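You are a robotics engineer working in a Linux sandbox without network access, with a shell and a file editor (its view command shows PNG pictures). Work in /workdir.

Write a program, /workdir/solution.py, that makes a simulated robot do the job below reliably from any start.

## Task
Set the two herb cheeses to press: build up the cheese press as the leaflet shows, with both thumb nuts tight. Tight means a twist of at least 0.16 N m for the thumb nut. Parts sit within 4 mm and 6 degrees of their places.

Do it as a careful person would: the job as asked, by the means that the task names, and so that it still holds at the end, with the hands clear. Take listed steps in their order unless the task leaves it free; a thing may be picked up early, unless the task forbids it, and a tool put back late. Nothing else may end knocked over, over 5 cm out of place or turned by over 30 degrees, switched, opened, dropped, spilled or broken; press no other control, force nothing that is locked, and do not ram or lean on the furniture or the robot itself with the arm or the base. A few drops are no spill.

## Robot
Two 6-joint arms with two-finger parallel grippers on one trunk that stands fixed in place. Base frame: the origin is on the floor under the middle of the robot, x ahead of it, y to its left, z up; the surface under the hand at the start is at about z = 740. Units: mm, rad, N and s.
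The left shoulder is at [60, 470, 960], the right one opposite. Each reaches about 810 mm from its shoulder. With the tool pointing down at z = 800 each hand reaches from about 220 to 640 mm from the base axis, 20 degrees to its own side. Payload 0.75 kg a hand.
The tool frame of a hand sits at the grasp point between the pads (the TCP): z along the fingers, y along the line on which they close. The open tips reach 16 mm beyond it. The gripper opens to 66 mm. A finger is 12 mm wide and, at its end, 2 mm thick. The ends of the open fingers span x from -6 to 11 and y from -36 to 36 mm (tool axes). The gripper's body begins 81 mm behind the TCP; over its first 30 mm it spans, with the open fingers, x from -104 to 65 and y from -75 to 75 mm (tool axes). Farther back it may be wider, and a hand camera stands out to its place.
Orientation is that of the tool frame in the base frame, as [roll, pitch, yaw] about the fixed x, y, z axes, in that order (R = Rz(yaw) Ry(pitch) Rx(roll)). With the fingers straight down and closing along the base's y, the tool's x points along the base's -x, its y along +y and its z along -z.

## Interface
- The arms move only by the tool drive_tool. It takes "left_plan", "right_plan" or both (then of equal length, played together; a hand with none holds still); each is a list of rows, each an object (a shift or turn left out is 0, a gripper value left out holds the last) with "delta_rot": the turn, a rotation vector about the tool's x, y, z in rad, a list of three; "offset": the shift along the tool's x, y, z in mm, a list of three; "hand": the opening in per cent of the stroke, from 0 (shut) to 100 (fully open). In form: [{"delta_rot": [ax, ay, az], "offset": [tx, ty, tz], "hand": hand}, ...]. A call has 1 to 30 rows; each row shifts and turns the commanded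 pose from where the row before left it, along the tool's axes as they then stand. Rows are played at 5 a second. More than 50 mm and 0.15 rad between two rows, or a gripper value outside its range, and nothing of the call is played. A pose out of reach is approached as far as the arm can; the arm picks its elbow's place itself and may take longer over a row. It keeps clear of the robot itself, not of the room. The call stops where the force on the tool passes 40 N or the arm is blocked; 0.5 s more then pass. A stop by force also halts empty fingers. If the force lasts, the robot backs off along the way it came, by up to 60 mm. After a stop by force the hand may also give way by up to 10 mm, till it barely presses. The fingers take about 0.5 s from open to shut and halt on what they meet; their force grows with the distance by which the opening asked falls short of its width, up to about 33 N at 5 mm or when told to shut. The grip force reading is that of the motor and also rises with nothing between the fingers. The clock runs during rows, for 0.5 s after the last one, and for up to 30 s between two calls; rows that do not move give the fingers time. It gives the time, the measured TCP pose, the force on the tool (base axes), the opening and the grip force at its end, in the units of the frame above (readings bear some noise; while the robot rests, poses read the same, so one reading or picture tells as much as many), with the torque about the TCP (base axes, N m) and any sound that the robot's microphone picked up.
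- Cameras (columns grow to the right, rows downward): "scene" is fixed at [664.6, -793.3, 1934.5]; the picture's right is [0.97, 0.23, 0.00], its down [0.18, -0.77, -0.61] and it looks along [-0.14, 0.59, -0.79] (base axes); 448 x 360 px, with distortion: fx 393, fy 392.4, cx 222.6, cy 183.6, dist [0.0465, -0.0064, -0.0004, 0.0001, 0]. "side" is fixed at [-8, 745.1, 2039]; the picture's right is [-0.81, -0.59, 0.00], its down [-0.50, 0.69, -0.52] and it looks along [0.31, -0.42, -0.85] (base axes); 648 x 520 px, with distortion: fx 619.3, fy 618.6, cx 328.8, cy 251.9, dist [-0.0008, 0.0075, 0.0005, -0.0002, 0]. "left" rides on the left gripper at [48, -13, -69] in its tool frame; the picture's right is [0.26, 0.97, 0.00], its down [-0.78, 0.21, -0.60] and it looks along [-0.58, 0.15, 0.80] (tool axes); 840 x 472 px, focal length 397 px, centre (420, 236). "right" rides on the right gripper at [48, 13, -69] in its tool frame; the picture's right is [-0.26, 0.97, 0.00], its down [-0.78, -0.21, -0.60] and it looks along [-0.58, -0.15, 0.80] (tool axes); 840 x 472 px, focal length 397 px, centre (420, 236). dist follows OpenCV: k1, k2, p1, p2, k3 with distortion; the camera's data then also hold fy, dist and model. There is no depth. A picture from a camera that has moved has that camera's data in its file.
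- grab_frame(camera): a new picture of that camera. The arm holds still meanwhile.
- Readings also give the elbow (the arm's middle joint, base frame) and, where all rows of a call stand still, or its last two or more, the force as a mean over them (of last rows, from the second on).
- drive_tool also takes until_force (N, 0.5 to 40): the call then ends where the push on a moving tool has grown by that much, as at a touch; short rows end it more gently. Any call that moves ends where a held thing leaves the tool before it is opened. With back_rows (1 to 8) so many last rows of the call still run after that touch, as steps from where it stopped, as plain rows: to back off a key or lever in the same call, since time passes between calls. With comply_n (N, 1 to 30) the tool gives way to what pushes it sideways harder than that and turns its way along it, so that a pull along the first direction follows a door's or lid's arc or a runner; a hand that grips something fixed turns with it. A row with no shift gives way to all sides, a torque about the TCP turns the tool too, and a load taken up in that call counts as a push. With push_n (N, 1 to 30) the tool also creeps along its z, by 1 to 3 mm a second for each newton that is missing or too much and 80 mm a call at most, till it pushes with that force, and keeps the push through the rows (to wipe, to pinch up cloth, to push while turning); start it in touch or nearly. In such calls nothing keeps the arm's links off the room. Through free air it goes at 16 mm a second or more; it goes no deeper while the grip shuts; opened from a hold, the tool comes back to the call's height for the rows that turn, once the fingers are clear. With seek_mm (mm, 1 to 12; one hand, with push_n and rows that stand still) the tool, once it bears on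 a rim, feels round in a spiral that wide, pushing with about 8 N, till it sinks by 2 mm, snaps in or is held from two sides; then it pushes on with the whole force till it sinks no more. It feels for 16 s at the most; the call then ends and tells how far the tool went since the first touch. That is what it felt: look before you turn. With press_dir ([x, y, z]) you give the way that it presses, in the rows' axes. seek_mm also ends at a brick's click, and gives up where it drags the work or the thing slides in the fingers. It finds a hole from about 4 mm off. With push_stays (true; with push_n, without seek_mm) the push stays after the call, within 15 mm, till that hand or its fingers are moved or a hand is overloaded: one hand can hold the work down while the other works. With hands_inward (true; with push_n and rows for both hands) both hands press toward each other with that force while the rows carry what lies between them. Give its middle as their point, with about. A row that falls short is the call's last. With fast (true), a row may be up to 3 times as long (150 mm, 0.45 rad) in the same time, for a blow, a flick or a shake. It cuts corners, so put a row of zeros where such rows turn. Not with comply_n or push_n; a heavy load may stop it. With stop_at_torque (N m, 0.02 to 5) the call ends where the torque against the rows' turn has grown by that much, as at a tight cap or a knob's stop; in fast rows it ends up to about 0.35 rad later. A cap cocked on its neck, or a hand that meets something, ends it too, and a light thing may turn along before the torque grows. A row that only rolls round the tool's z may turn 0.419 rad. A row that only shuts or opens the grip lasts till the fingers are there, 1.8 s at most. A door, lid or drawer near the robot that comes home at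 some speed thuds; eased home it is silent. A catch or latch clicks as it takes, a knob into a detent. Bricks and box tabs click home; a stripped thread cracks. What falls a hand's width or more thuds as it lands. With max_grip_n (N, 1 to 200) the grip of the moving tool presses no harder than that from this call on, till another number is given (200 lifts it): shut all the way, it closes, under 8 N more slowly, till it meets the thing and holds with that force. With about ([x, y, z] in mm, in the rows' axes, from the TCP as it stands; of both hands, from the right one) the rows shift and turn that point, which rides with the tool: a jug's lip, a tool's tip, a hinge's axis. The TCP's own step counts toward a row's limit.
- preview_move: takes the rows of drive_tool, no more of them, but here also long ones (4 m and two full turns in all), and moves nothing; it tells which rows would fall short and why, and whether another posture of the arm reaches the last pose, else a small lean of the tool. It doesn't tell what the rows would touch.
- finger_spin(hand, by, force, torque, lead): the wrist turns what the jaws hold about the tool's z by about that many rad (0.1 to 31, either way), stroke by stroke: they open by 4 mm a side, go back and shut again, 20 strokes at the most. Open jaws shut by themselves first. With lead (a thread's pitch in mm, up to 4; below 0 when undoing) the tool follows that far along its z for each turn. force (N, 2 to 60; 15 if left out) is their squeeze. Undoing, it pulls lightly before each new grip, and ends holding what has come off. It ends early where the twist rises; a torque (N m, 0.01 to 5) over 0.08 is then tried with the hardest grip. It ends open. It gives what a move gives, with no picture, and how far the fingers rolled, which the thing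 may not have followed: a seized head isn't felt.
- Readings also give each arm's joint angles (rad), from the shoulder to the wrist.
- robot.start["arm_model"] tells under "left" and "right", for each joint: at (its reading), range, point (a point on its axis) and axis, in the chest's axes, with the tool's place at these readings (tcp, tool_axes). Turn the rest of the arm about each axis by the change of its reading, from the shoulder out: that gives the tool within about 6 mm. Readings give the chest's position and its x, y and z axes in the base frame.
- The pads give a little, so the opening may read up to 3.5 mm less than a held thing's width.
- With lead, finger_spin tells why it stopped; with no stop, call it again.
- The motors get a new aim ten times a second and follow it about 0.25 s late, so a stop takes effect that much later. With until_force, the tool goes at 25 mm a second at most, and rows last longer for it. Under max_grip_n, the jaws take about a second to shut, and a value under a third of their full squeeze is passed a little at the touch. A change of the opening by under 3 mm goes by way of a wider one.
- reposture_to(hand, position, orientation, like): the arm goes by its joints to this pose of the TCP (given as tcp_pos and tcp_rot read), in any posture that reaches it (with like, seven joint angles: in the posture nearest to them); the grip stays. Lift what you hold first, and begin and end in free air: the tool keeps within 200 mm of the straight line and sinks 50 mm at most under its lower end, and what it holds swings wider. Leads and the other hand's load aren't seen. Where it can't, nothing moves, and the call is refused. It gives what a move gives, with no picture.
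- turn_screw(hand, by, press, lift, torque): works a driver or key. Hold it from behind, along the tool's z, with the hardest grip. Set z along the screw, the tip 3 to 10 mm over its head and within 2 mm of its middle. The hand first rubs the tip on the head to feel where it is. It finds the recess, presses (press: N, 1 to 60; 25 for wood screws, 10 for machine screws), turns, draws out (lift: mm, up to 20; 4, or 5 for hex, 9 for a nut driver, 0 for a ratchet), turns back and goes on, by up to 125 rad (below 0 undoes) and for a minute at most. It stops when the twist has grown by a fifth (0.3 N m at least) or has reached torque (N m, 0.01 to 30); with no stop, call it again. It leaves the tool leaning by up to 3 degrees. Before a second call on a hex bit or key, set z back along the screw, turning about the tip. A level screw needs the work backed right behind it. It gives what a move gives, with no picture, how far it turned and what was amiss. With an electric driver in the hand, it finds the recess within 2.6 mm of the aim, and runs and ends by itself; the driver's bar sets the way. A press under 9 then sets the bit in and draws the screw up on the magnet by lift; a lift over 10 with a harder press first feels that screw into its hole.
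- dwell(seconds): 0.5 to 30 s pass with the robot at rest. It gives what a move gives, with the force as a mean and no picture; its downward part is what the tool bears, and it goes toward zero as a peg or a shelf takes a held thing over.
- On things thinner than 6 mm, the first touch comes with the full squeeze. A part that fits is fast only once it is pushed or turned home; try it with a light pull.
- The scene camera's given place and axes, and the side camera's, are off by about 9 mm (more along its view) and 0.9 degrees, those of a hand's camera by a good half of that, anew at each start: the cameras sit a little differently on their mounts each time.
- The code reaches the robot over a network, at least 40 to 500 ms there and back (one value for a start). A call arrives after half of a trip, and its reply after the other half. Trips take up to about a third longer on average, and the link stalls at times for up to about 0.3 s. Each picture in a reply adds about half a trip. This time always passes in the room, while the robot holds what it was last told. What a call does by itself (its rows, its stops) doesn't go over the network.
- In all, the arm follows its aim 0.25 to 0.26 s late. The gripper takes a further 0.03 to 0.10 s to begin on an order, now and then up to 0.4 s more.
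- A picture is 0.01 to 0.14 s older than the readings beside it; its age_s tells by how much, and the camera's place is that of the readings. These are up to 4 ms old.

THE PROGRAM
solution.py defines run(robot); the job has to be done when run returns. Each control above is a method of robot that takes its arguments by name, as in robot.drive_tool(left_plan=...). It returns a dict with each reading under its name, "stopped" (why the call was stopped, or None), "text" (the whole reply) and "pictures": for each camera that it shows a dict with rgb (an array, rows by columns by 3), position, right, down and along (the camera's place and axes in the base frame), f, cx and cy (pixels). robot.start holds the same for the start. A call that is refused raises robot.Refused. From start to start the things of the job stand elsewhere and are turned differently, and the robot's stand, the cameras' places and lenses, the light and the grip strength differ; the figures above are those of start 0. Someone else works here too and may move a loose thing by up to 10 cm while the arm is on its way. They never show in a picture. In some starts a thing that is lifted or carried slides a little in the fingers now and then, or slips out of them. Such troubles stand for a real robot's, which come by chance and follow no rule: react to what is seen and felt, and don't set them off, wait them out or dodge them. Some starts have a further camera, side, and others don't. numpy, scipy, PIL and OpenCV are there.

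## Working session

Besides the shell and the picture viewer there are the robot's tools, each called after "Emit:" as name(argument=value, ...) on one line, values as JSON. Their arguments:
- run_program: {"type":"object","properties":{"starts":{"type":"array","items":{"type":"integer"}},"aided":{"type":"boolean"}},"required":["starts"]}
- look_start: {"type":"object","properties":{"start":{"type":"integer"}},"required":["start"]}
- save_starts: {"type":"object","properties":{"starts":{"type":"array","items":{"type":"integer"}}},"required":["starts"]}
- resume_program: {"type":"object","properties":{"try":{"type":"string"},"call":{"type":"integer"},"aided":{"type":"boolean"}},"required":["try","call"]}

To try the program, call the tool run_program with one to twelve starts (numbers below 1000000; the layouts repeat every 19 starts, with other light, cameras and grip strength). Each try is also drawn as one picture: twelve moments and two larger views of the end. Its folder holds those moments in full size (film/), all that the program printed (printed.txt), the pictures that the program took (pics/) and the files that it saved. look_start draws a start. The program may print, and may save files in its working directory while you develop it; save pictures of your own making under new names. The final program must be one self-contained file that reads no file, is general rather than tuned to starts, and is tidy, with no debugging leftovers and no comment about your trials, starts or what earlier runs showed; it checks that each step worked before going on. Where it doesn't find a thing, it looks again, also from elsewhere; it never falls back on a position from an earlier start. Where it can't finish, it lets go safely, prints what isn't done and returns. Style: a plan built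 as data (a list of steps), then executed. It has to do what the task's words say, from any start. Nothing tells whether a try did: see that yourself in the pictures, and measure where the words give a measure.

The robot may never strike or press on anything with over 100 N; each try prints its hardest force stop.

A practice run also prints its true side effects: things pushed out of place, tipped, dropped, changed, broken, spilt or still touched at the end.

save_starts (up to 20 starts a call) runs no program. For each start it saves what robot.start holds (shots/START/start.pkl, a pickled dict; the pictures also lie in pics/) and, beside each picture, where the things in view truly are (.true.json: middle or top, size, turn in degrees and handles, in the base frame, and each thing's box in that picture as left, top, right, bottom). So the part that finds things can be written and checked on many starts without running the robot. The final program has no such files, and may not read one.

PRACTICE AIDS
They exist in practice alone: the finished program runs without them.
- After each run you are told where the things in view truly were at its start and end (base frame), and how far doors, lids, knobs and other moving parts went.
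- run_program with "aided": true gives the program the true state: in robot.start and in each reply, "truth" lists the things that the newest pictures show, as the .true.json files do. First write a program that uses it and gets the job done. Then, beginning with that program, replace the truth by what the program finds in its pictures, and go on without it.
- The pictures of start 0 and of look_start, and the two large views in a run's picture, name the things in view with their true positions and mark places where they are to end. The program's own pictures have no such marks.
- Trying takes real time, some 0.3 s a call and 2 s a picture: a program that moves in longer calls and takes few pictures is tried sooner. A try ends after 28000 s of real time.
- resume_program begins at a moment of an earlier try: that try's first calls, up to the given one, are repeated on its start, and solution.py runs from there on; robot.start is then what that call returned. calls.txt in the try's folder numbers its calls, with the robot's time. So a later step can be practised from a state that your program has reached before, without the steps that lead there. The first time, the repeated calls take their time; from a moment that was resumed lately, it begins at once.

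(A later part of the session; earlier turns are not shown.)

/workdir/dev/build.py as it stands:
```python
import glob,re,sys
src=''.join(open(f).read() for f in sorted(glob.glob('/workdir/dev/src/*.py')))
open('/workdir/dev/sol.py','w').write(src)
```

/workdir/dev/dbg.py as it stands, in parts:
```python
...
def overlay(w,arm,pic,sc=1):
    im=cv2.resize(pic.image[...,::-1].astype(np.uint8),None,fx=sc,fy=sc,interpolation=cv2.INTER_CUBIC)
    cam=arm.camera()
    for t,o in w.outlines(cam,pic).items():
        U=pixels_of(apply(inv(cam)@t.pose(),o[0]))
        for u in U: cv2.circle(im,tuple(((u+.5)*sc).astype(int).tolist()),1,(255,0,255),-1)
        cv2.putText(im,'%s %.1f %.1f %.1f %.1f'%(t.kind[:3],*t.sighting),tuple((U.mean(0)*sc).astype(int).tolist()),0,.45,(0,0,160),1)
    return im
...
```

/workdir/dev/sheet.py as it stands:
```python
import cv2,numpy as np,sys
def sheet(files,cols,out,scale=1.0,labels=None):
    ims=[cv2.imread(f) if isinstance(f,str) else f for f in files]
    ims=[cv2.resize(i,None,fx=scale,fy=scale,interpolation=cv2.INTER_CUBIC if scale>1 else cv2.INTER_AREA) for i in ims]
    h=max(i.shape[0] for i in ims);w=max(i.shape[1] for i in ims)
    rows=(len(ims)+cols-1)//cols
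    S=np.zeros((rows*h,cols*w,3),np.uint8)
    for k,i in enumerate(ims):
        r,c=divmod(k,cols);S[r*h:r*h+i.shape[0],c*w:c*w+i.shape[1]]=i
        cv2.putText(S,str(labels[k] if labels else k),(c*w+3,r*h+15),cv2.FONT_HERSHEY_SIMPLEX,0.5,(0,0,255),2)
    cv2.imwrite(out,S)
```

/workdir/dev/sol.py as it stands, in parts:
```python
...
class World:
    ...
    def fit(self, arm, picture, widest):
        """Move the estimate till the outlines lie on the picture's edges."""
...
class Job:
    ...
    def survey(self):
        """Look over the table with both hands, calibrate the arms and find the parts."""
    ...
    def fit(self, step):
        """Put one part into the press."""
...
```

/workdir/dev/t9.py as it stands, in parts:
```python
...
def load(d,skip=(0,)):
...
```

```bash
cd /workdir/dev; cat src/e_planning.py src/f_arm.py
```

```text
# ---------------------------------------------------------------------------- room to move

CELL, MAP_CORNER, MAP_SHAPE = 2.0, np.array([0.0, -900.0]), (480, 900)
FINGERTIP = np.array([3.0, 0.0, 13.0])  # the point that the fingertips pinch
HAND_PIECES = [corners((-24, 22), (-75, 75), (-81, -111)), corners((20, 65), (-32, 32), (-58, -95)),
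               corners((-104, -20), (-24, 24), (-98, -135)), corners((-40, 45), (-50, 50), (-111, -225))]


def skin(points, spacing):
    """Points all over the convex hull of the given ones."""
    faces = []
    for a, b, c in points[ConvexHull(points).simplices]:
        count = int(max(norm(b - a), norm(c - a), norm(c - b)) / spacing) + 1
        i, j = np.triu_indices(count + 1)
        faces.append(a + np.outer(i, b - a) / count + np.outer(count - j, c - a) / count)
    faces = np.vstack(faces)
    return np.vstack([points, faces[np.unique(np.rint(faces / spacing), axis=0, return_index=True)[1]]])


@functools.lru_cache(None)
def hand_skin(opening):
    return np.vstack([skin(piece, 4) for piece in finger_pieces(opening)] + [skin(piece, 7) for piece in HAND_PIECES])


def forearm_skin(arm, pose):
    """Points on the underside of the forearm when the tool has this pose."""
    elbow, wrist = (at[:3, 3] for at in joint_frames(arm.side, arm.joints_for(pose))[2:4])
    across = np.outer(np.linspace(-45, 45, 12), unit(cross(wrist - elbow, UP))) - 45 * UP
    return (np.linspace(elbow, wrist, 36)[:, None] + across).reshape(-1, 3)


def cells_of(points):
    cells = np.rint((points[..., :2] - MAP_CORNER) / CELL).astype(np.int32)
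    return np.clip(cells, 0, np.subtract(MAP_SHAPE, 1))


def disc(radius):
    return cv2.getStructuringElement(cv2.MORPH_ELLIPSE, (2 * round(radius / CELL) + 1,) * 2)


class Clutter:
    """Where the bare table has been seen, and where something that is no part, such as the leaflet."""
    SPOTS = corners(*(corner + CELL * np.arange(0, size, 2) for corner, size in zip(MAP_CORNER, MAP_SHAPE)), (TABLE,))

    def __init__(self):
        self.bare, self.foreign = np.zeros((2, len(self.SPOTS)), bool)

    def add(self, world, camera, picture):
        labels, free = world.unexplained(camera, picture, world.in_view(camera))
        local = apply(inv(camera), self.SPOTS)
        near = np.flatnonzero((local[:, 2] > 30) & (norm(local, axis=1) < 900))
        pixels = pixels_of(local[near])
        self.bare[near] |= lookup(labels, pixels) == LABEL["table"]
        self.foreign[near] |= lookup(free & (labels != LABEL["unseen"]), pixels)

    def as_map(self, flags):
        return flags.reshape(MAP_SHAPE[0] // 2, -1).repeat(2, 0).repeat(2, 1).astype(np.uint8)

    def heights(self):
        """A small unknown patch counts as a stray part, a large one as tall as the leaflet."""
        unknown = cv2.morphologyEx(self.as_map(self.foreign & ~self.bare), cv2.MORPH_OPEN, disc(8))
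        unknown[:cells_of(WORK_AREA[0] + 40)[0]] = unknown[:, self.as_map(self.bare).sum(0) * CELL < 200] = 0
        _, patches, stats, _ = cv2.connectedComponentsWithStats(unknown)
        large = stats[:, cv2.CC_STAT_AREA] * CELL ** 2 > 9000
        heights = (unknown * np.where(large, 270, 50)[patches]).astype(np.float32)
        heights[:cells_of(WORK_AREA[0] - 10)[0]] = 110  # the slab that carries the arms
        return heights


class Terrain:
    """The height of everything on the table, grown by several margins."""
    MARGINS = (2, 4, 6, 10, 16, 24)

    def __init__(self, things, heights):
        for thing in things:
            pose = thing.pose()
            for prism in thing.prisms:
                layer, outline = np.zeros_like(heights), apply(pose, prism.vertices)
                cv2.fillConvexPoly(layer, cv2.convexHull(cells_of(outline)[:, ::-1].copy()), outline[:, 2].max() - TABLE)
                if prism.cavity and tilt_of(pose) < 10 * DEG:
                    floor = apply(pose, prism.cavity.rim + UP * prism.cavity.low)
                    cv2.fillPoly(layer, [cells_of(floor)[:, ::-1].copy()], floor[:, 2].max() - TABLE)
                np.maximum(heights, layer, out=heights)
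        self.taken = heights > 0
        self.grown = np.stack([TABLE + cv2.dilate(heights + np.float32(margin) * self.taken, disc(margin))
                               for margin in self.MARGINS], -1)

    def shortfalls(self, points):
        """For each margin, how far the points would have to rise to keep it."""
        rows, columns = cells_of(points).T
        return (self.grown[rows, columns] - points[:, 2:]).max(0)

    def clearance(self, points):
        return max((margin for margin, lack in zip(self.MARGINS, self.shortfalls(points)) if lack <= 0), default=0)


# ---------------------------------------------------------------------------- choosing grasps and ways

LONGEST_REACH = 598.0  # from the shoulder to the wrist
JOINT_RANGES = np.array([[-2.0, -1.5, 0.3, -2.6, 0.3, -2.95], [2.0, 1.15, 2.8, 2.6, 2.1, 2.95]])
TILTS = np.array([0, 12, -12, 22, -22, 31, -31, 39, -39, 46, -46]) * DEG

# A grip: the pinched point in the part's frame, the heading at which the jaws close across it,
# the width between the jaws, a lean of the hand towards one jaw, and a cost.
Grip = namedtuple("Grip", "point heading width lean cost", defaults=(0, 0))
GRIPS = {
    "tray": [Grip((0, 43.5, 11), heading, 3) for heading in (0, np.pi)]
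    + [Grip((83.5, 0, 11), heading, 3, cost=6) for heading in (-np.pi / 2, np.pi / 2)],
    "grid": [Grip((0, 0, 25), np.pi / 2, 8), Grip((0, 0, 25), 0, 30, cost=3)],
    "mould": [Grip((0, 0, 48), 0, 60)],
    "cheese": [Grip((0, 0, 37), 0, 51)],
    "follower": [Grip((0, 0, 30), 0, 26)],
    "bar": [Grip((0, 0, 9), 0, 32)] + [Grip((0, 0, 10), 0, 32, lean * DEG, abs(lean) / 2) for lean in (-18, -10, 10, 18)],
    "spring": [Grip((0, 0, 25), 0, 17.4)],
    "washer": [Grip((0, 0, 0), 0, 24)],
    "nut": [Grip((0, 0, 9), 0, 31)],
}

PICK_HOVER = 55.0

# A way to hold a part, and a transfer: the tool's pose on the part, and the part's pose at the end.
Way = namedtuple("Way", "arm grip tilt")
Transfer = namedtuple("Transfer", "cost arm grip grasp goal")


def pointing(heading, tilt, lean=0.0):
    """The tool's turn with its fingers down, tilted towards the heading; its camera is at the rear."""
    return spin(heading) @ frame(turn=(0, np.pi - tilt, 0)) @ frame(turn=(lean, 0, 0))


@functools.lru_cache(None)
def grasp_of(grip, tilt):
    """The tool's pose in the part's frame, with the fingertips just above the part's underside at least."""
    grasp = frame(grip.point) @ pointing(grip.heading, tilt, grip.lean) @ frame(-FINGERTIP)
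    lowest = apply(grasp, finger_pieces(grip.width)[0]).min(0)[2]
    return rise(max(0.0, 1.2 - lowest)) @ grasp


def gape(grip):
    """The opening with which the fingers come down around a part and leave it."""
    return min(66, round(grip.width) + 12)


@functools.lru_cache(None)
def symmetries(kind):
    count = KINDS[kind].turns or 24
    return np.array([spin(2 * np.pi * number / count) for number in range(count)])


def within_reach(arm, pose):
    """The pose, drawn in towards the shoulder as far as need be."""
    wrist = wrist_of(arm.side, pose)
    excess = norm(wrist[:2]) - np.sqrt(max((LONGEST_REACH - 2) ** 2 - wrist[2] ** 2, 0))
    return frame(-max(excess, 0) * unit(wrist * (1, 1, 0))) @ pose


def strain(arm, poses):
    """How awkward these poses are for the arm; infinite where they are out of its range."""
    joints = arm.joints_for(poses)
    stretch = norm(wrist_of(arm.side, poses), axis=-1)
    allowed = ((joints > JOINT_RANGES[0]) & (joints < JOINT_RANGES[1])).all(-1) & (stretch < LONGEST_REACH)
    return np.where(allowed, (np.maximum(stretch - 565, 0) / 22) ** 2 + joints ** 2 @ (0, 0, 0, 2, 0, 0.05), np.inf)


def crowding(arm, pose, opening, terrain):
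    """How close the arm comes to things at this pose and on its way down to it; infinite if it touches."""
    points = apply(pose, hand_skin(opening))
    clearance = min(terrain.clearance(points), points[hand_skin(opening)[:, 2] < -30, 2].min() - TABLE - 4)
    if clearance >= 2:
        clearance = min(clearance, 0.6 * terrain.clearance(forearm_skin(arm, pose)))
    for lifted in (rise(height) @ pose for height in (70, 130, 190)):
        if clearance >= 2 and norm(wrist_of(arm.side, lifted)) > LONGEST_REACH:
            clearance = min(clearance, terrain.clearance(apply(within_reach(arm, lifted), hand_skin(opening))))
    return 16 / clearance if clearance >= 2 else np.inf


def ways_for(arms, kind):
    return [Way(*way) for way in itertools.product(arms, GRIPS[kind], TILTS)]


def holds(ways, kind, pose, hover, terrain):
    """For each way in which a part can be held at this pose and above it: the cost and the turn to use."""
    found = {}
    for way in ways:
        tools = pose @ symmetries(kind) @ grasp_of(way.grip, way.tilt)
        strains = strain(way.arm, np.vstack([tools, rise(hover) @ tools])).reshape(2, -1).max(0)
        best = (np.inf, 0)
        for number in np.argsort(strains):
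            if strains[number] + 1 >= best[0]:
                break
            best = min(best, (strains[number] + crowding(way.arm, tools[number], gape(way.grip), terrain), number))
        if best[0] < np.inf:
            found[way] = best[0], symmetries(kind)[best[1]]
    return found


def transfer_between(starts, ends, goal):
    """The easiest transfer, given the holds at its start and at its end; None if they share no way."""
    transfers = [Transfer(starts[way][0] + ends[way][0] + way.grip.cost + (way.tilt / (20 * DEG)) ** 2,
                          way.arm, way.grip, starts[way][1] @ grasp_of(way.grip, way.tilt),
                          goal @ ends[way][1] @ inv(starts[way][1])) for way in starts if way in ends]
    return min(transfers, key=lambda transfer: transfer.cost, default=None)


def free_places(kind, terrain, clutter, near):
    """Poses in which a part can stand clear of everything else, the nearest to a point first."""
    room = cv2.morphologyEx(clutter.as_map(clutter.bare), cv2.MORPH_CLOSE, disc(30)) & ~terrain.taken
    room = cv2.distanceTransform(room, cv2.DIST_L2, 5) * CELL
    footprint = np.vstack([KINDS[kind].prisms[0].rim * share for share in (1, 0.5, 0)])
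    places = []
    for spot, heading in itertools.product(corners(np.arange(260, 640, 30), np.arange(-600, 601, 30), (TABLE,)),
                                           np.arange(6) * np.pi / 6 if KINDS[kind].turns else [0]):
        pose = frame(spot, (0, 0, heading))
        space = room[tuple(cells_of(apply(pose, footprint)).T)].min()
        if space > 14:
            places.append((norm(spot[:2] - near[:2]) - 4 * min(space, 45), len(places), pose))
    return [pose for _, _, pose in sorted(places)]


def route(arm, goal, terrain, load):
    """Tool poses that lead to the goal: straight up, across as low as is safe, and straight down.
    The load is a set of points that ride with the tool."""
    start, end = arm.joints, arm.joints_for(goal)
    count = 2 + int(max(abs(end - start) / (0.05, 0.06, 0.08, 0.12, 0.1, 0.13)))
    poses = [arm.pose_at(joints) for joints in np.linspace(start, end, count)]
    body = np.vstack([hand_skin(66), hand_skin(20), load])

    def lifted(pose, level):
        return within_reach(arm, rise(level - pose[2, 3]) @ pose)

    levels = np.array([pose[2, 3] for pose in poses])
    for _ in range(3):
        for number, pose in enumerate(lifted(*pair) for pair in zip(poses, levels)):
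            points = np.vstack([apply(pose, body), forearm_skin(arm, pose)])
            levels[number] += max(0, terrain.shortfalls(points)[-1] + 12, TABLE + 90 - points[:, 2].min())
        levels = np.minimum(np.maximum.accumulate(levels), np.maximum.accumulate(levels[::-1])[::-1])
        levels = np.maximum(levels, np.maximum(np.r_[levels[1:], 0], np.r_[0, levels[:-1]]) - 10)

    def leg(pose, level):
        return [lifted(pose, height) for height in np.linspace(pose[2, 3], level, 2 + int(abs(level - pose[2, 3]) / 30))]

    across = [lifted(*pair) for pair in zip(poses, levels)]
    return leg(poses[0], levels[0]) + across[:1] + across + across[-1:] + leg(goal, levels[-1])[:0:-1] + [goal]


# ---------------------------------------------------------------------------- driving an arm

class Arm(Chain):
    """An arm on the robot. `aim` is the commanded posture; the soft joints trail it."""
    PLAY = np.array([1, 0, 0, 0, 0, 1], bool)  # joints that trail by friction alone, without a load

    def __init__(self, robot, side):
        super().__init__(side)
        self.robot, self.parked = robot, False
        self.read(robot.start)
        self.aim = self.joints_at_look = self.joints

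    def read(self, reply):
        turn = Rotation.from_euler("xyz", reply[f"{self.side}_tcp_rot"]).as_rotvec()
        self.joints = backward(self.side, frame(reply[f"{self.side}_tcp_pos"], turn))
        self.opening = reply[f"{self.side}_opening"]
        self.torque = np.array(reply[f"{self.side}_ft_torque"])
        self.force = np.array(reply[f"{self.side}_ft_force"])  #dbg

    def send(self, rows, **options):
        for first in range(0, len(rows), 30):
            reply = self.robot.drive_tool(**{f"{self.side}_plan": rows[first:first + 30]}, **options)
            self.read(reply)
            if reply["stopped"] or "out of reach" in reply["text"]:
                self.aim = self.joints
                raise Setback(f"the {self.side} arm stopped short ({reply['stopped'] or 'out of reach'})")

    def rows_to(self, aims, pace=40.0):
        """The rows that take the aim through these postures."""
        rows = []
        for aim in aims:
            step = inv(forward(self.side, self.aim)) @ forward(self.side, aim)
            turn = turn_of(step)
            count = 1 + int(max(norm(step[:3, 3]) / pace, norm(turn) / 0.145))
            rows += [{"offset": (frame(turn=-turn * done / count)[:3, :3] @ step[:3, 3] / count).tolist(),
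                      "delta_rot": (turn / count).tolist()} for done in range(count)]
            self.aim = aim
        return rows

    def follow(self, poses, opening=None):
        rows = self.rows_to([self.joints_for(pose) for pose in poses])
        self.send(rows + ([] if opening is None else [jaws(opening)]))

    def open_to(self, opening):
        self.send([jaws(opening), {}])

    def shut(self, force):
        self.send([jaws(0), {}], max_grip_n=force)

    def step_to(self, pose):
        """A short move that allows for how far each joint trails its aim."""
        wanted, lag = self.joints_for(pose), self.aim - self.joints
        lag[self.PLAY & ((wanted - self.joints) * lag < 0) & (abs(wanted - self.joints) > 0.001)] *= -0.6
        self.send(self.rows_to([wanted + lag], pace=12))

    def behind(self):
        """How far the tool is above its aim, which grows when it bears on something."""
        return (self.pose() - self.pose_at(self.aim))[2, 3]

    def lower(self, goal, probes, gate, slack):
        """Go straight down to the goal, and return how far above it the tool ends. At the gate's height
        above the goal, first get the probes (points that ride with the tool) within slack of their line."""
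        free, lined_up = None, False
        for _ in range(60):
            gaps = apply(self.pose(), probes) - apply(goal, probes)
            height, astray = gaps[:, 2].mean(), norm(gaps[:, :2], axis=1).max()
            trace("lower", height=height, astray=astray, behind=self.behind(), force=self.force)  #dbg
            if not lined_up and height < gate + 1.5:
                free = self.behind() if free is None else max(free, min(self.behind(), 6))
                lined_up, slack = astray < slack or height < gate - 2.5, slack * 1.08
            if lined_up and (height < 0.6 or self.behind() > free + 5) or self.behind() > 14:
                break
            if lined_up:
                step = min(max(0.5 * min(height, gate - height), 2.5), 10, height + 0.6)
            else:
                step = np.clip(0.7 * (height - gate), 2, 35) if height > gate + 1.5 else 0
            self.step_to(rise(height - step) @ goal)
        return height

    def relax(self):
        """Take back the part of the aim that the arm has not followed."""
        self.send(self.rows_to([self.aim + 0.7 * (self.joints - self.aim)]))

    def picture(self):
        picture = Picture(self.robot.grab_frame(camera=self.side)["pictures"][self.side]["rgb"],
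                          self.joints, self.opening, self.tint)
        self.tint = picture.tint
        return picture


def jaws(opening):
    """A row that only sets the gripper."""
    return {"hand": float(np.clip(opening / 0.66, 0, 100))}
```

```bash
cd /workdir/dev; cat src/g_job.py; cat t16.py; cat dbg.py; cat lib1.py | head -60
```

```text
# ---------------------------------------------------------------------------- the job

# Views of the table from an arm: its swing towards the middle, the tool's distance from the shoulder
# and its height, and the hand's turn and tilt in degrees.
VIEWS = [(-8, 290, 1080, 0, -15), (14, 290, 1080, 0, -15), (36, 290, 1080, 0, -15), (58, 330, 1080, 0, -15),
         (40, 400, 1010, 0, 15), (20, 450, 1020, 75, 0), (35, 430, 1020, -85, 10), (5, 400, 1010, 0, 15)]
PARKED = (-10, 260, 1040, 0, 0)
IN_FINGERS = np.array([2.5, 0.4, 2.5, 1.5 * DEG, 5 * DEG, 2 * DEG])
SEATED = np.array([1, 1, 0.8, 0.5 * DEG, 0.5 * DEG, 1 * DEG])
TIPS = corners((3,), (-30, 30), (16,))


def view_pose(arm, swing, distance, height, turn, tilt):
    inward = 1 if arm.side == "right" else -1
    spot = SHOULDERS[arm.side] * (1, 1, 0) + apply(spin(inward * swing * DEG), (distance, 0, height))
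    return frame(spot) @ pointing(inward * (swing + turn) * DEG, tilt * DEG)


def turned_like(kind, pose, model):
    """Of the poses in which a part looks the same, the one whose heading is nearest to the model's."""
    angle = bearing((inv(pose) @ model)[:2, 0])
    return pose @ spin(np.pi * round(angle / np.pi) if KINDS[kind].turns else angle)


class Job:
    def __init__(self, robot):
        self.arms = [Arm(robot, side) for side in SHOULDERS]
        self.world, self.clutter = World(self.arms), Clutter()
        self.parts = {}

    def terrain(self, without=None):
        if not self.parts:
            return Terrain([], np.full(MAP_SHAPE, ROD_TOP, np.float32))
        return Terrain([thing for thing in self.world.things if thing is not without and thing.parent not in self.arms],
                       self.clutter.heights())

    def held_by(self, arm):
        return next((thing for thing in self.world.things if thing.parent is arm), None)

    def travel(self, arm, goal, opening=None):
        """Move one arm to a pose, with the other one out of the way."""
        for other in self.arms:
            if other is not arm and not other.parked:
                self.park(other)
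        self.move(arm, goal, opening)

    def move(self, arm, goal, opening=None):
        thing = self.held_by(arm)
        load = np.zeros((0, 3)) if thing is None else apply(
            thing.local, np.vstack([skin(prism.vertices, 12) for prism in thing.prisms]))
        arm.parked = False
        arm.follow(route(arm, goal, self.terrain(), load), opening)

    def park(self, arm):
        self.move(arm, view_pose(arm, *PARKED))
        arm.parked = True

    def look(self, arm, widest=12):
        picture = arm.picture()
        picture.mask_fingers(arm.mount)
        self.world.observe(arm, picture, widest)
        self.clutter.add(self.world, arm.camera(), picture)
        show(self, arm, picture)  #dbg

    def survey(self):
        """Look over the table with both hands, calibrate the arms and find the parts."""
        views = []
        for arm in self.arms:
            for view in VIEWS:
                self.travel(arm, view_pose(arm, *view), 66)
                views.append((arm, arm.picture()))
            pictures = [picture for _, picture in views[-len(VIEWS):]]
            arm.mount = find_mount(pictures, MOUNTS[arm.side])
            for picture in pictures:
                picture.mask_fingers(arm.mount)
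        postures = [arm.joints for arm in self.arms]
        align_roughly(views)
        for arm, picture in reversed(views):
            self.world.observe(arm, picture)
        self.world.covariance *= 9
        for arm, picture in views:
            self.world.observe(arm, picture)
            self.clutter.add(self.world, arm.camera(), picture)
            show(self, arm, picture)  #dbg
        for arm, joints in zip(self.arms, postures):
            arm.joints = joints
        self.parts["base"] = self.world.loose("base")[0]

    def plan(self, kind, goal, hover):
        """The part to take next, and how; by way of a place on the table if no arm can do it in one go."""
        things = self.world.loose(kind)[:KINDS[kind].count - sum(part.kind == kind for part in self.parts.values())]
        if not things:
            raise Setback(f"no {kind} was found")
        ways, terrains = ways_for(self.arms, kind), {thing: self.terrain(thing) for thing in things}
        ends = holds(ways, kind, goal, hover, terrains[things[0]])
        starts = {thing: holds(ways, kind, thing.pose(), PICK_HOVER, terrains[thing]) for thing in things}
        plans = [(transfer_between(starts[thing], ends, goal), thing) for thing in things]
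        if any(transfer for transfer, _ in plans):
            return *min((plan for plan in plans if plan[0]), key=lambda plan: plan[0].cost), True
        self.dbg = ends, starts  #dbg
        for thing in things if ends else ():
            relays = []
            for place in free_places(kind, terrains[thing], self.clutter, goal[:3, 3]) if starts[thing] else ():
                first = transfer_between(starts[thing], holds(starts[thing], kind, place, PICK_HOVER, terrains[thing]), place)
                second = first and transfer_between(holds(ends, kind, place, PICK_HOVER, terrains[thing]), ends, goal)
                if second:
                    relays.append((first.cost + second.cost, len(relays), first))
                if len(relays) == 8:
                    break
            if relays:
                return min(relays)[2], thing, False
        raise Setback(f"no arm can bring the {kind} to its place")

    def take(self, thing, transfer):
        arm, grip, planned = transfer.arm, transfer.grip, thing.pose()
        self.travel(arm, rise(PICK_HOVER) @ planned @ transfer.grasp, 66)
        self.world.doubt(thing, (2, 2, 0, 0, 0, 10 * DEG if thing.kind == "nut" else 1 * DEG))
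        self.look(arm, 26)
        if thing not in self.world.things or norm((thing.pose() - planned)[:3, 3]) > 12:
            raise Setback(f"the {thing.kind} is not where it was")
        target = turned_like(thing.kind, thing.pose(), planned) @ transfer.grasp
        arm.open_to(gape(grip))
        top = max(prism.high for prism in thing.prisms)
        short = arm.lower(target, TIPS * (1, grip.width / 60, 1), top - apply(transfer.grasp, TIPS)[:, 2].min() + 6,
                          1.0)
        if short > 2.5:
            raise Setback(f"the fingers did not get around the {thing.kind}")
        arm.shut(12 if thing.kind == "cheese" else 200)
        trace("shut", opening=arm.opening)  #dbg
        if not max(grip.width - 4.5, 0.4) < arm.opening < grip.width + 3:
            raise Setback(f"the fingers missed the {thing.kind}")
        local = inv(arm.pose()) @ turned_like(thing.kind, thing.pose(), planned)
        centred = frame((0, -apply(local, grip.point)[1], 0)) @ local
        thing.yaw = bearing((inv(turned_like(thing.kind, thing.pose(), planned)) @ thing.pose())[:2, 0])
        self.world.put(thing, arm.pose() @ centred @ spin(thing.yaw), IN_FINGERS * 0.3, arm, FINGERTIP)

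    def check_hold(self, arm, thing, looseness=1.0):
        """Look at the part in the fingers, which may have slid."""
        self.world.doubt(thing, IN_FINGERS * looseness, FINGERTIP)
        self.look(arm, 36)
        trace("held", sighting=thing.sighting, at=thing.local[:3, 3], axis=thing.local[:3, 2])  #dbg

    def bring(self, arm, thing, seat, model, step):
        """Lower the held part into its seat, a function that gives its pose as it is known at the time."""
        def tool_pose():
            return turned_like(thing.kind, seat(), model @ spin(thing.yaw)) @ inv(thing.local)

        for _ in range(3):
            self.travel(arm, rise(step.entry + 35) @ tool_pose())
            self.check_hold(arm, thing)
            probes = apply(thing.local, thing.prisms[0].rim[::8] * 0.85)
            short = arm.lower(tool_pose(), probes, step.entry + 4, step.slack)
            self.check_hold(arm, thing, 0.6)
            error = inv(seat()) @ thing.pose()
            trace("placed", short=short, error=error[:3, 3], tilt=tilt_of(error) / DEG)  #dbg
            if norm(error[:3, 3]) < 4 and tilt_of(error) < 8 * DEG:
                return
        raise Setback(f"the {thing.kind} does not go into its place")

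    def let_go(self, arm, thing, grip, pose, parent):
        arm.relax()
        arm.open_to(gape(grip))
        self.world.put(thing, pose, SEATED, parent)
        arm.follow([within_reach(arm, rise(height) @ arm.pose()) for height in (15, 30, 45, 60, 75)], 66)
        self.look(arm)
        trace("left", sighting=thing.sighting, error=(inv(pose) @ thing.pose())[:3, 3])  #dbg

    def fit(self, step):
        """Put one part into the press."""
        def seat():
            return self.parts[step.support].pose() @ frame(step.place) @ rise(step.drop)

        while step.name not in self.parts:
            transfer, thing, direct = self.plan(step.kind, seat(), step.entry + 35)
            trace("plan", arm=transfer.arm.side, cost=transfer.cost, direct=direct, grip=transfer.grip,  #dbg
                  tilt=180 - tilt_of(transfer.grasp) / DEG, at=thing.pose()[:3, 3])  #dbg
            arm = transfer.arm
            self.take(thing, transfer)
            if direct:
                self.bring(arm, thing, seat, transfer.goal, step)
                offset = (inv(seat()) @ thing.pose())[:3, 3] * (1, 1, 0)
                pose = seat() @ frame(offset) @ spin(bearing((inv(seat()) @ thing.pose())[:2, 0])) @ rise(-step.drop)
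                self.let_go(arm, thing, transfer.grip, pose, self.parts["base"])
                self.parts[step.name] = thing
            else:
                self.bring(arm, thing, lambda: transfer.goal, transfer.goal, step._replace(entry=0, slack=3))
                self.let_go(arm, thing, transfer.grip, frame(thing.pose()[:3, 3] * (1, 1, 0) + UP * TABLE)
                            @ spin(bearing(thing.pose()[:2, 0])), None)


# A part goes to a place on its support. It begins to engage at `entry` above the pose in which it is
# let go, lined up to within `slack`, and then slides down by `drop`.
Fit = namedtuple("Fit", "name kind support place entry slack drop", defaults=(0,))
PAIR = (("first", -1), ("second", 1))
PLAN = [
    Fit("tray", "tray", "base", (0, 0, 12), 12, 0.8),
    Fit("grid", "grid", "tray", (0, 0, 3), 19, 0.8),
    *[Fit(f"{which} mould", "mould", "grid", (side * RING_X, 0, 4), 6, 0.7) for which, side in PAIR],
    *[Fit(f"{which} cheese", "cheese", f"{which} mould", (0, 0, 3), 27, 0.8, 30) for which, _ in PAIR],
    *[Fit(f"{which} follower", "follower", f"{which} mould", (0, 0, 49), 11, 0.6) for which, _ in PAIR],
    Fit("bar", "bar", "base", (0, 0, 108), ROD_TOP - 108, 0.7),
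    *[Fit(f"{which} spring", "spring", "base", (side * ROD_X, 0, 124), ROD_TOP - 124, 0.6) for which, side in PAIR],
    *[Fit(f"{which} washer", "washer", "base", (side * ROD_X, 0, 160), ROD_TOP - 160, 0.6) for which, side in PAIR],
]
# offline planning over the saved layouts
from dbg import *
import sys,json,sol
class Fake:
    def __init__(s,r): s.start=r
def layout(s):
    T={}
    for f in glob.glob(f'/workdir/shots/{s}/pics/*.true.json'):
        j=json.load(open(f));j=j if isinstance(j,list) else j.get('things',j)
        for t in j: T[(t['name'],*t['centre'])]=t
    return list(T.values())
def make(s):
    job=Job(Fake(pickle.load(open(f'/workdir/shots/{s}/start.pkl','rb'))))
    for t in layout(s):
        k=t['name'].split()[-1]
        if k in KINDS:
            th=Thing(k);job.world.put(th,truthpose(t),SEATED)
    try: job.clutter=pickle.load(open(f'/tmp/cl{s}.pkl','rb'))
    except Exception:
        S=Clutter.SPOTS;job.clutter.foreign=(S[:,0]>705)&(abs(S[:,1])<215);job.clutter.bare=~job.clutter.foreign&(abs(S[:,1])<600)&(S[:,0]>170)&(S[:,0]<860)
    job.parts['base']=job.world.loose('base')[0]
    return job
if __name__=='__main__':
  for s in sys.argv[1:]:
    job=make(s);out=[];t0=time.time()
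    for st in PLAN+[Fit(f"{which} nut", "nut", "base", (side * ROD_X, 0, 178), 3, 0.6) for which, side in PAIR]:
        if not isinstance(st,Fit): continue
        seat=job.parts[st.support].pose()@frame(st.place)@rise(st.drop)
        while 1:
            try: tr,th,direct=job.plan(st.kind,seat,st.entry+35)
            except Setback as e:
                out.append(st.kind[:3]+(':FAIL(%d,%s)'%(len(job.dbg[0]),[len(v) for v in job.dbg[1].values()]) if 'arm' in str(e) else ':none'));L=job.world.loose(st.kind);th=L[0] if L else Thing(st.kind);break
            out.append('%s:%s%d%s/%.0f%s'%(st.kind[:3],tr.arm.side[0].upper(),round(180-tilt_of(tr.grasp)/DEG),'*' if tr.grip.cost else '',tr.cost,'' if direct else '>'))
            if direct: break
            job.world.put(th,tr.goal,SEATED)
        job.world.put(th,seat@rise(-st.drop),SEATED,job.parts['base']);job.parts[st.name]=th
    print(s,'%.0fs'%(time.time()-t0),*out,flush=True)
import numpy as np,cv2,pickle,glob,re,time
import sol
from sol import *
from sheet import sheet
np.set_printoptions(precision=2,suppress=True,linewidth=170)
PAL=np.array([(90,160,90),(255,255,255),(40,40,40),(0,0,255),(80,150,220),(255,0,0),(128,0,128)],np.uint8)
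def joints(r,h):
    M=np.eye(4);M[:3,:3]=Rotation.from_euler('xyz',r[h+'_tcp_rot']).as_matrix();M[:3,3]=r[h+'_tcp_pos'];return backward(h,M)
def overlay(w,arm,pic,sc=1):
    im=cv2.resize(pic.image[...,::-1].astype(np.uint8),None,fx=sc,fy=sc,interpolation=cv2.INTER_CUBIC)
    cam=arm.camera()
    for t,o in w.outlines(cam,pic).items():
        U=pixels_of(apply(inv(cam)@t.pose(),o[0]))
        for u in U: cv2.circle(im,tuple(((u+.5)*sc).astype(int).tolist()),1,(255,0,255),-1)
        cv2.putText(im,'%s %.1f %.1f %.1f %.1f'%(t.kind[:3],*t.sighting),tuple((U.mean(0)*sc).astype(int).tolist()),0,.45,(0,0,160),1)
    return im
def truthpose(t):
    return frame((*t['centre'][:2],t['foot_top_z'][0]),(0,0,t['yaw']*DEG))
import numpy as np, pickle
from scipy.spatial.transform import Rotation as Rot
np.set_printoptions(precision=2,suppress=True,linewidth=170)
inv=np.linalg.inv
def rv(v): return Rot.from_rotvec(v).as_matrix()
def Rz(a): return rv([0,0,a])
def Ry(a): return rv([0,a,0])
def Rx(a): return rv([a,0,0])
def T(p=(0,0,0),R=np.eye(3)):
    M=np.eye(4);M[:3,:3]=R;M[:3,3]=p;return M
def up(z): return T((0,0,z))
SH={'left':np.array([60,470,960.]),'right':np.array([60,-470,960.])}
SG={'left':-1,'right':1}
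D=np.diag([-1.,1,-1])
def tool(yaw,pitch=0.): return Rz(yaw)@Ry(-pitch)@D
def fk(h,q):
    R=Rz(q[0])@Ry(q[1]);p=SH[h]+R@[59.55,0,300]
    R=R@Ry(q[2]);p=p+R@[0,0,300]
    R=R@Rz(q[3])@Ry(q[4])@Rz(q[5])
    return T(p+R@[0,0,199.7],R)
def ik(h,M):
    p,R=M[:3,3],M[:3,:3];w=p-R[:,2]*199.7-SH[h]
    a=np.arctan2(w[1],w[0]);r=np.hypot(w[0],w[1]);d=np.linalg.norm(w)
    L1=np.hypot(59.55,300);o=np.arctan2(59.55,300)
    c=(d*d-L1*L1-9e4)/(2*L1*300)
    if abs(c)>1: print('UNREACH',d)
    e=np.arccos(np.clip(c,-1,1))
    q1=np.arctan2(r,w[2])-np.arctan2(300*np.sin(e),L1+300*np.cos(e))-o
    M=(Rz(a)@Ry(q1+e+o)).T@R
    return np.array([a,q1,e+o,np.arctan2(M[1,2],M[0,2]),np.arccos(np.clip(M[2,2],-1,1)),np.arctan2(M[2,1],-M[2,0])])
def rows(A,B,step=40,ang=0.12):
    w=Rot.from_matrix(A[:3,:3].T@B[:3,:3]).as_rotvec();d=B[:3,3]-A[:3,3]
    n=int(max(1,np.ceil(np.linalg.norm(d)/step),np.ceil(np.linalg.norm(w)/ang)))
    out=[];R=A[:3,:3]
    for i in range(n):
        out.append(dict(offset=(R.T@d/n).tolist(),delta_rot=(w/n).tolist()));R=R@rv(w/n)
    return out
DQ={(11,'left'):[-1.57,-.73,.75,4.72,-1.04,.44],(11,'right'):[1.74,.44,-.5,-4.73,.87,-1.56],
    (4,'left'):[2.11,-.03,.5,-4.49,-2.06,2.72],(4,'right'):[.88,.5,-.49,-2.65,.62,-4.51],
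    (0,'left'):[-.04,.12,-.24,-.03,.34,2.85],(0,'right'):[1.13,-.24,.34,-2.38,-1.35,-3.12]}
class Bot:
    def __init__(s,robot,start):
        s.robot=robot;s.r=robot.start;s.log=[];s.n=0
        s.dq={h:np.radians(DQ.get((start,h),[0]*6))*[SG[h],1,1,SG[h],1,SG[h]] for h in SH}
        s.aim={h:s.read(h) for h in SH};s.lag={h:np.zeros(6) for h in SH};s.truth={}
    def read(s,h): return T(s.r[h+'_tcp_pos'],Rot.from_euler('xyz',s.r[h+'_tcp_rot']).as_matrix())
    def pose(s,h): return fk(h,ik(h,s.read(h))+s.dq[h])
    def call(s,h,L,**kw):
        while L:
            s.r=s.robot.drive_tool(**{h+'_plan':L[:30]},**kw);L=L[30:];s.n+=1
            if s.extra() or s.r['stopped']: s.aim[h]=s.read(h);print('STOP',s.r['stopped']);break
    def extra(s):
        short=False
        for l in s.r['text'].split('\n'):
            k=l.split(':')[0]
            if not(k=='t' or k.startswith(('left_','right_','chest')) or 'joints allow' in k): print('   >>',l);short|='out of reach' in l
        return short
    def go(s,h,*Ms,hand=None,step=40,ang=.12,rest=0,fix=False,**kw):
        lag=ik(h,s.aim[h])-ik(h,s.read(h)) if fix is True else s.lag[h] if fix=='keep' else np.zeros(6)
        s.lag[h]=lag;L=[]
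```

View /workdir/start0/pics/000_side.png

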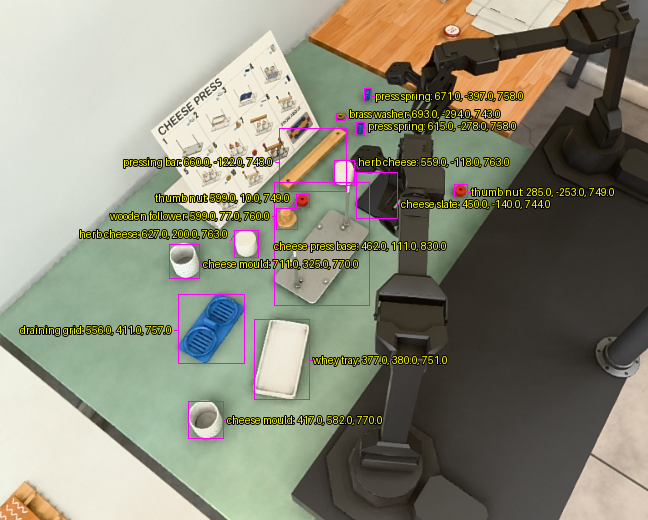

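```bash
cd /workdir; ls runs | tail -5; head -5 runs/014_start8/calls.txt; ls runs/014_start8; cat dev/sheet.py; cat solution.py | head -30
```

```text
013_start17
013_start3
013_start4
013_start7
014_start8
1 2.2 s drive_tool
2 3.3 s drive_tool
3 4.4 s drive_tool
4 5.6 s drive_tool
5 6.7 s drive_tool
calls.txt
film
film.png
fr.pkl
pics
printed.txt
solution.py
import cv2,numpy as np,sys
def sheet(files,cols,out,scale=1.0,labels=None):
    ims=[cv2.imread(f) if isinstance(f,str) else f for f in files]
    ims=[cv2.resize(i,None,fx=scale,fy=scale,interpolation=cv2.INTER_CUBIC if scale>1 else cv2.INTER_AREA) for i in ims]
    h=max(i.shape[0] for i in ims);w=max(i.shape[1] for i in ims)
    rows=(len(ims)+cols-1)//cols
    S=np.zeros((rows*h,cols*w,3),np.uint8)
    for k,i in enumerate(ims):
        r,c=divmod(k,cols);S[r*h:r*h+i.shape[0],c*w:c*w+i.shape[1]]=i
        cv2.putText(S,str(labels[k] if labels else k),(c*w+3,r*h+15),cv2.FONT_HERSHEY_SIMPLEX,0.5,(0,0,255),2)
    cv2.imwrite(out,S)
import sys
sys.path.insert(0,'/workdir/dev')
from lib1 import *
def run(robot):
    b=Bot(robot,-1);h='right';out={}
    for name,M in (('a',T((480,-150,960),tool(0.6,0.0))),('b',T((600,-150,960),tool(0.5,0.4)))):
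        b.go(h,M,rest=2)
        q0=ik(h,M);L=[]
        seq=np.r_[np.arange(0,24,1.5),np.arange(24,-24,-1.5),np.arange(-24,24,1.5)]
        for s in seq:
            q=q0+s*1e-3*np.array([1,1,-1,1,1,1])
            b.go(h,fk(h,q))
            L.append(np.r_[ik(h,b.aim[h])-q0,ik(h,b.read(h))-q0])
        out[name]=np.array(L)
        L=[];rng=np.random.default_rng(0)
        for i in range(25):
            q=q0+rng.uniform(-8,8,6)*1e-3
            amp=np.array([9,14,14,10,10,10])*1e-3
            b.go(h,*[fk(h,q+amp*a) for a in (1.2,1.2,-1,-1,.8,.8,-.6,-.6,.4,.4,-.2,0)])
            L.append(np.r_[ik(h,b.aim[h])-q0,ik(h,b.read(h))-q0])
        out[name+'d']=np.array(L)
    pickle.dump(out,open('fr.pkl','wb'))
```

```bash
cd /workdir/dev; cat > wrap.py <<'EOF'
# development wrapper: counts calls, saves checkpoints and overlays, prints traces
import os,sys,pickle,time,traceback
os.environ['OMP_NUM_THREADS']='1'
import numpy as np,cv2
import sol
from dbg import overlay
class Proxy:
    def __init__(s,robot,n=0): s.__dict__.update(robot=robot,n=n,start=robot.start,Refused=robot.Refused,last=robot.start)
    def __getattr__(s,k):
        f=getattr(s.robot,k)
        def g(**kw):
            s.n+=1;r=f(**kw)
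            if 't' in r: s.last=r
            if r.get('stopped'): print('   STOPPED',s.n,r['stopped'])
            return r
        return g
P=None;LOG=None;SHOWN=0
QUIET={'lower','turn'}
def fmt(v):
    if isinstance(v,(float,np.floating)): return '%.2f'%v
    if isinstance(v,np.ndarray): return '['+' '.join('%.2f'%x for x in v.ravel())+']'
    if isinstance(v,tuple): return '('+' '.join(fmt(x) for x in v)+')'
    return str(v)
def trace(tag,**kw):
    line='%d %s '%(P.n,tag)+' '.join('%s=%s'%(k,fmt(v)) for k,v in kw.items())
    LOG.write(line+'\n');LOG.flush()
    if tag not in QUIET and VERBOSE: print(line)
def dump(job,name):
    for a in job.arms: a.robot=None
    pickle.dump((P.n,job),open(name,'wb'))
    for a in job.arms: a.robot=P
def show(job,arm,pic):
    global SHOWN
    SHOWN+=1
    cv2.imwrite('ov_%04d_%03d.jpg'%(P.n,SHOWN),overlay(job.world,arm,pic),[1,85])
def checkpoint(job,name):
    dump(job,'ck_%04d.pkl'%P.n);trace('step',name=name,t=P.last['t'],cpu=time.process_time())
VERBOSE=True
def setup(robot,resume=None):
    global P,LOG
    LOG=open('trace.txt','w')
    sol.trace,sol.show,sol.checkpoint=trace,show,checkpoint
    if resume:
        n,job=pickle.load(open(resume,'rb'));P=Proxy(robot,n)
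        for a in job.arms: a.robot=P
        return P,job
    P=Proxy(robot);return P,None
EOF
cat > /workdir/solution.py <<'EOF'
import sys
sys.path.insert(0,'/workdir/dev')
import wrap,sol,traceback
def run(robot):
    P,job=wrap.setup(robot,None)
    job=job or sol.Job(P)
    try:
        if not job.parts: job.survey()
        for step in sol.PLAN:
            if step.name in job.parts: continue
            wrap.checkpoint(job,step.name)
            job.fit(step)
        wrap.checkpoint(job,'end')
    except Exception:
        traceback.print_exc(file=sys.stdout);wrap.dump(job,'fail.pkl')
EOF
python build.py; python -c "import wrap"
```

```text
(no output)
```

Emit:
run_program(starts=[8])

```text
start 8: the program ran to its end; ended at 144 s after 53 calls; force stops 0; side effects: none; picture: runs/015_start8/film.png
truly, at the start (base frame, mm): cheese press base middle [373.0, -13.0, 830.0], turned 47.0 degrees; whey tray middle [359.0, 313.0, 751.0], turned 4.0 degrees; draining grid middle [600.0, 244.0, 757.0], turned 16.0 degrees; pressing bar middle [671.0, -429.0, 748.0], turned -173.0 degrees; cheese mould middle [373.0, 441.0, 770.0], turned -70.0 degrees; herb cheese middle [492.0, -454.0, 763.0], turned -14.0 degrees; wooden follower middle [557.0, -176.0, 760.0], turned -84.0 degrees; press spring middle [534.0, -237.0, 758.0], turned 129.0 degrees; brass washer middle [535.0, -561.0, 743.0], turned 26.0 degrees; cheese mould middle [607.0, 397.0, 770.0], turned -58.0 degrees; herb cheese middle [605.0, -537.0, 763.0], turned 178.0 degrees; wooden follower middle [613.0, -76.0, 760.0], turned -156.0 degrees; press spring middle [574.0, -343.0, 758.0], turned 113.0 degrees; brass washer middle [348.0, -349.0, 743.0], turned -177.0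 degrees; thumb nut middle [297.0, -468.0, 749.0], turned 162.0 degrees; thumb nut middle [608.0, -255.0, 749.0], turned 62.0 degrees
truly, at the end (base frame, mm): cheese press base middle [373.0, -13.0, 830.0], turned 47.0 degrees; whey tray middle [312.0, 247.0, 751.0], turned 2.0 degrees; draining grid middle [600.0, 244.0, 757.0], turned 16.0 degrees; pressing bar middle [671.0, -429.0, 748.0], turned -173.0 degrees; cheese mould middle [373.0, 441.0, 770.0], turned -70.0 degrees; herb cheese middle [492.0, -454.0, 763.0], turned -14.0 degrees; wooden follower middle [557.0, -176.0, 760.0], turned -84.0 degrees; press spring middle [534.0, -237.0, 758.0], turned 129.0 degrees; brass washer middle [535.0, -561.0, 743.0], turned 26.0 degrees; cheese mould middle [607.0, 397.0, 770.0], turned -58.0 degrees; herb cheese middle [605.0, -537.0, 763.0], turned 178.0 degrees; wooden follower middle [613.0, -76.0, 760.0], turned -156.0 degrees; press spring middle [574.0, -343.0, 758.0], turned 113.0 degrees; brass washer middle [348.0, -349.0, 743.0], turned -177.0 degrees; thumb nut middle [297.0, -468.0, 749.0], turned 162.0 degrees; thumb nut middle [608.0, -255.0, 749.0], turned 62.0 degrees
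36 step name=tray t=99.10 cpu=24.17
36 plan arm=left cost=3.89 direct=True grip=((0 43.50 11) 3.14 3 0 0) tilt=0.00 at=[364.86 314.86 739.94]
53 shut opening=0.30
Traceback (most recent call last):
  File "solution.py", line 12, in run
    job.fit(step)
    ~~~~~~~^^^^^^
  File "/workdir/dev/sol.py", line 1369, in fit
    self.take(thing, transfer)
    ~~~~~~~~~^^^^^^^^^^^^^^^^^
  File "/workdir/dev/sol.py", line 1322, in take
    raise Setback(f"the fingers missed the {thing.kind}")
sol.Setback: the fingers missed the tray
```

```bash
cd /workdir/runs/015_start8; ls; cat trace.txt | tail -22; cat calls.txt | tail -22
```

```text
calls.txt
ck_0036.pkl
fail.pkl
film
film.png
ov_0036_001.jpg
ov_0036_002.jpg
ov_0036_003.jpg
ov_0036_004.jpg
ov_0036_005.jpg
ov_0036_006.jpg
ov_0036_007.jpg
ov_0036_008.jpg
ov_0036_009.jpg
ov_0036_010.jpg
ov_0036_011.jpg
ov_0036_012.jpg
ov_0036_013.jpg
ov_0036_014.jpg
ov_0036_015.jpg
ov_0036_016.jpg
ov_0039_017.jpg
pics
printed.txt
solution.py
trace.txt
36 step name=tray t=99.10 cpu=24.17
36 plan arm=left cost=3.89 direct=True grip=((0 43.50 11) 3.14 3 0 0) tilt=0.00 at=[364.86 314.86 739.94]
40 lower height=53.00 astray=4.94 behind=-1.84 force=[-1.40 0.40 0.20]
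41 lower height=32.18 astray=3.91 behind=0.39 force=[1.00 0.00 1.20]
42 lower height=23.66 astray=0.84 behind=0.33 force=[0.90 -0.60 1.40]
43 lower height=21.68 astray=0.49 behind=0.90 force=[0.70 -0.40 0.50]
44 lower height=17.83 astray=1.65 behind=-0.97 force=[-0.50 0.80 0.90]
45 lower height=17.46 astray=0.62 behind=-1.35 force=[0.20 -0.60 0.80]
46 lower height=15.06 astray=1.64 behind=-1.28 force=[-0.30 -0.80 1.00]
47 lower height=12.46 astray=2.99 behind=-1.38 force=[-0.60 0.90 0.40]
48 lower height=8.79 astray=0.83 behind=-1.32 force=[-1.30 0.20 0.40]
49 lower height=4.40 astray=0.25 behind=-1.33 force=[-0.70 0.80 1.10]
50 lower height=1.29 astray=0.09 behind=-1.96 force=[-0.40 -0.20 0.50]
51 lower height=1.16 astray=2.93 behind=-0.16 force=[-0.40 -0.30 1.40]
52 lower height=-0.30 astray=0.82 behind=0.11 force=[0.00 -0.50 0.60]
53 shut opening=0.30
32 92.0 s drive_tool
33 93.1 s drive_tool
34 93.5 s grab_frame
35 99.1 s drive_tool
36 99.5 s grab_frame
37 120.6 s drive_tool
38 126.3 s drive_tool
39 126.6 s grab_frame
40 129.3 s drive_tool
41 130.6 s drive_tool
42 131.7 s drive_tool
43 132.8 s drive_tool
44 133.8 s drive_tool
45 134.9 s drive_tool
46 136.0 s drive_tool
47 137.1 s drive_tool
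48 138.2 s drive_tool
49 139.3 s drive_tool
50 140.4 s drive_tool
51 141.4 s drive_tool
52 142.5 s drive_tool
53 144.0 s drive_tool
```

View /workdir/runs/015_start8/ov_0039_017.jpg

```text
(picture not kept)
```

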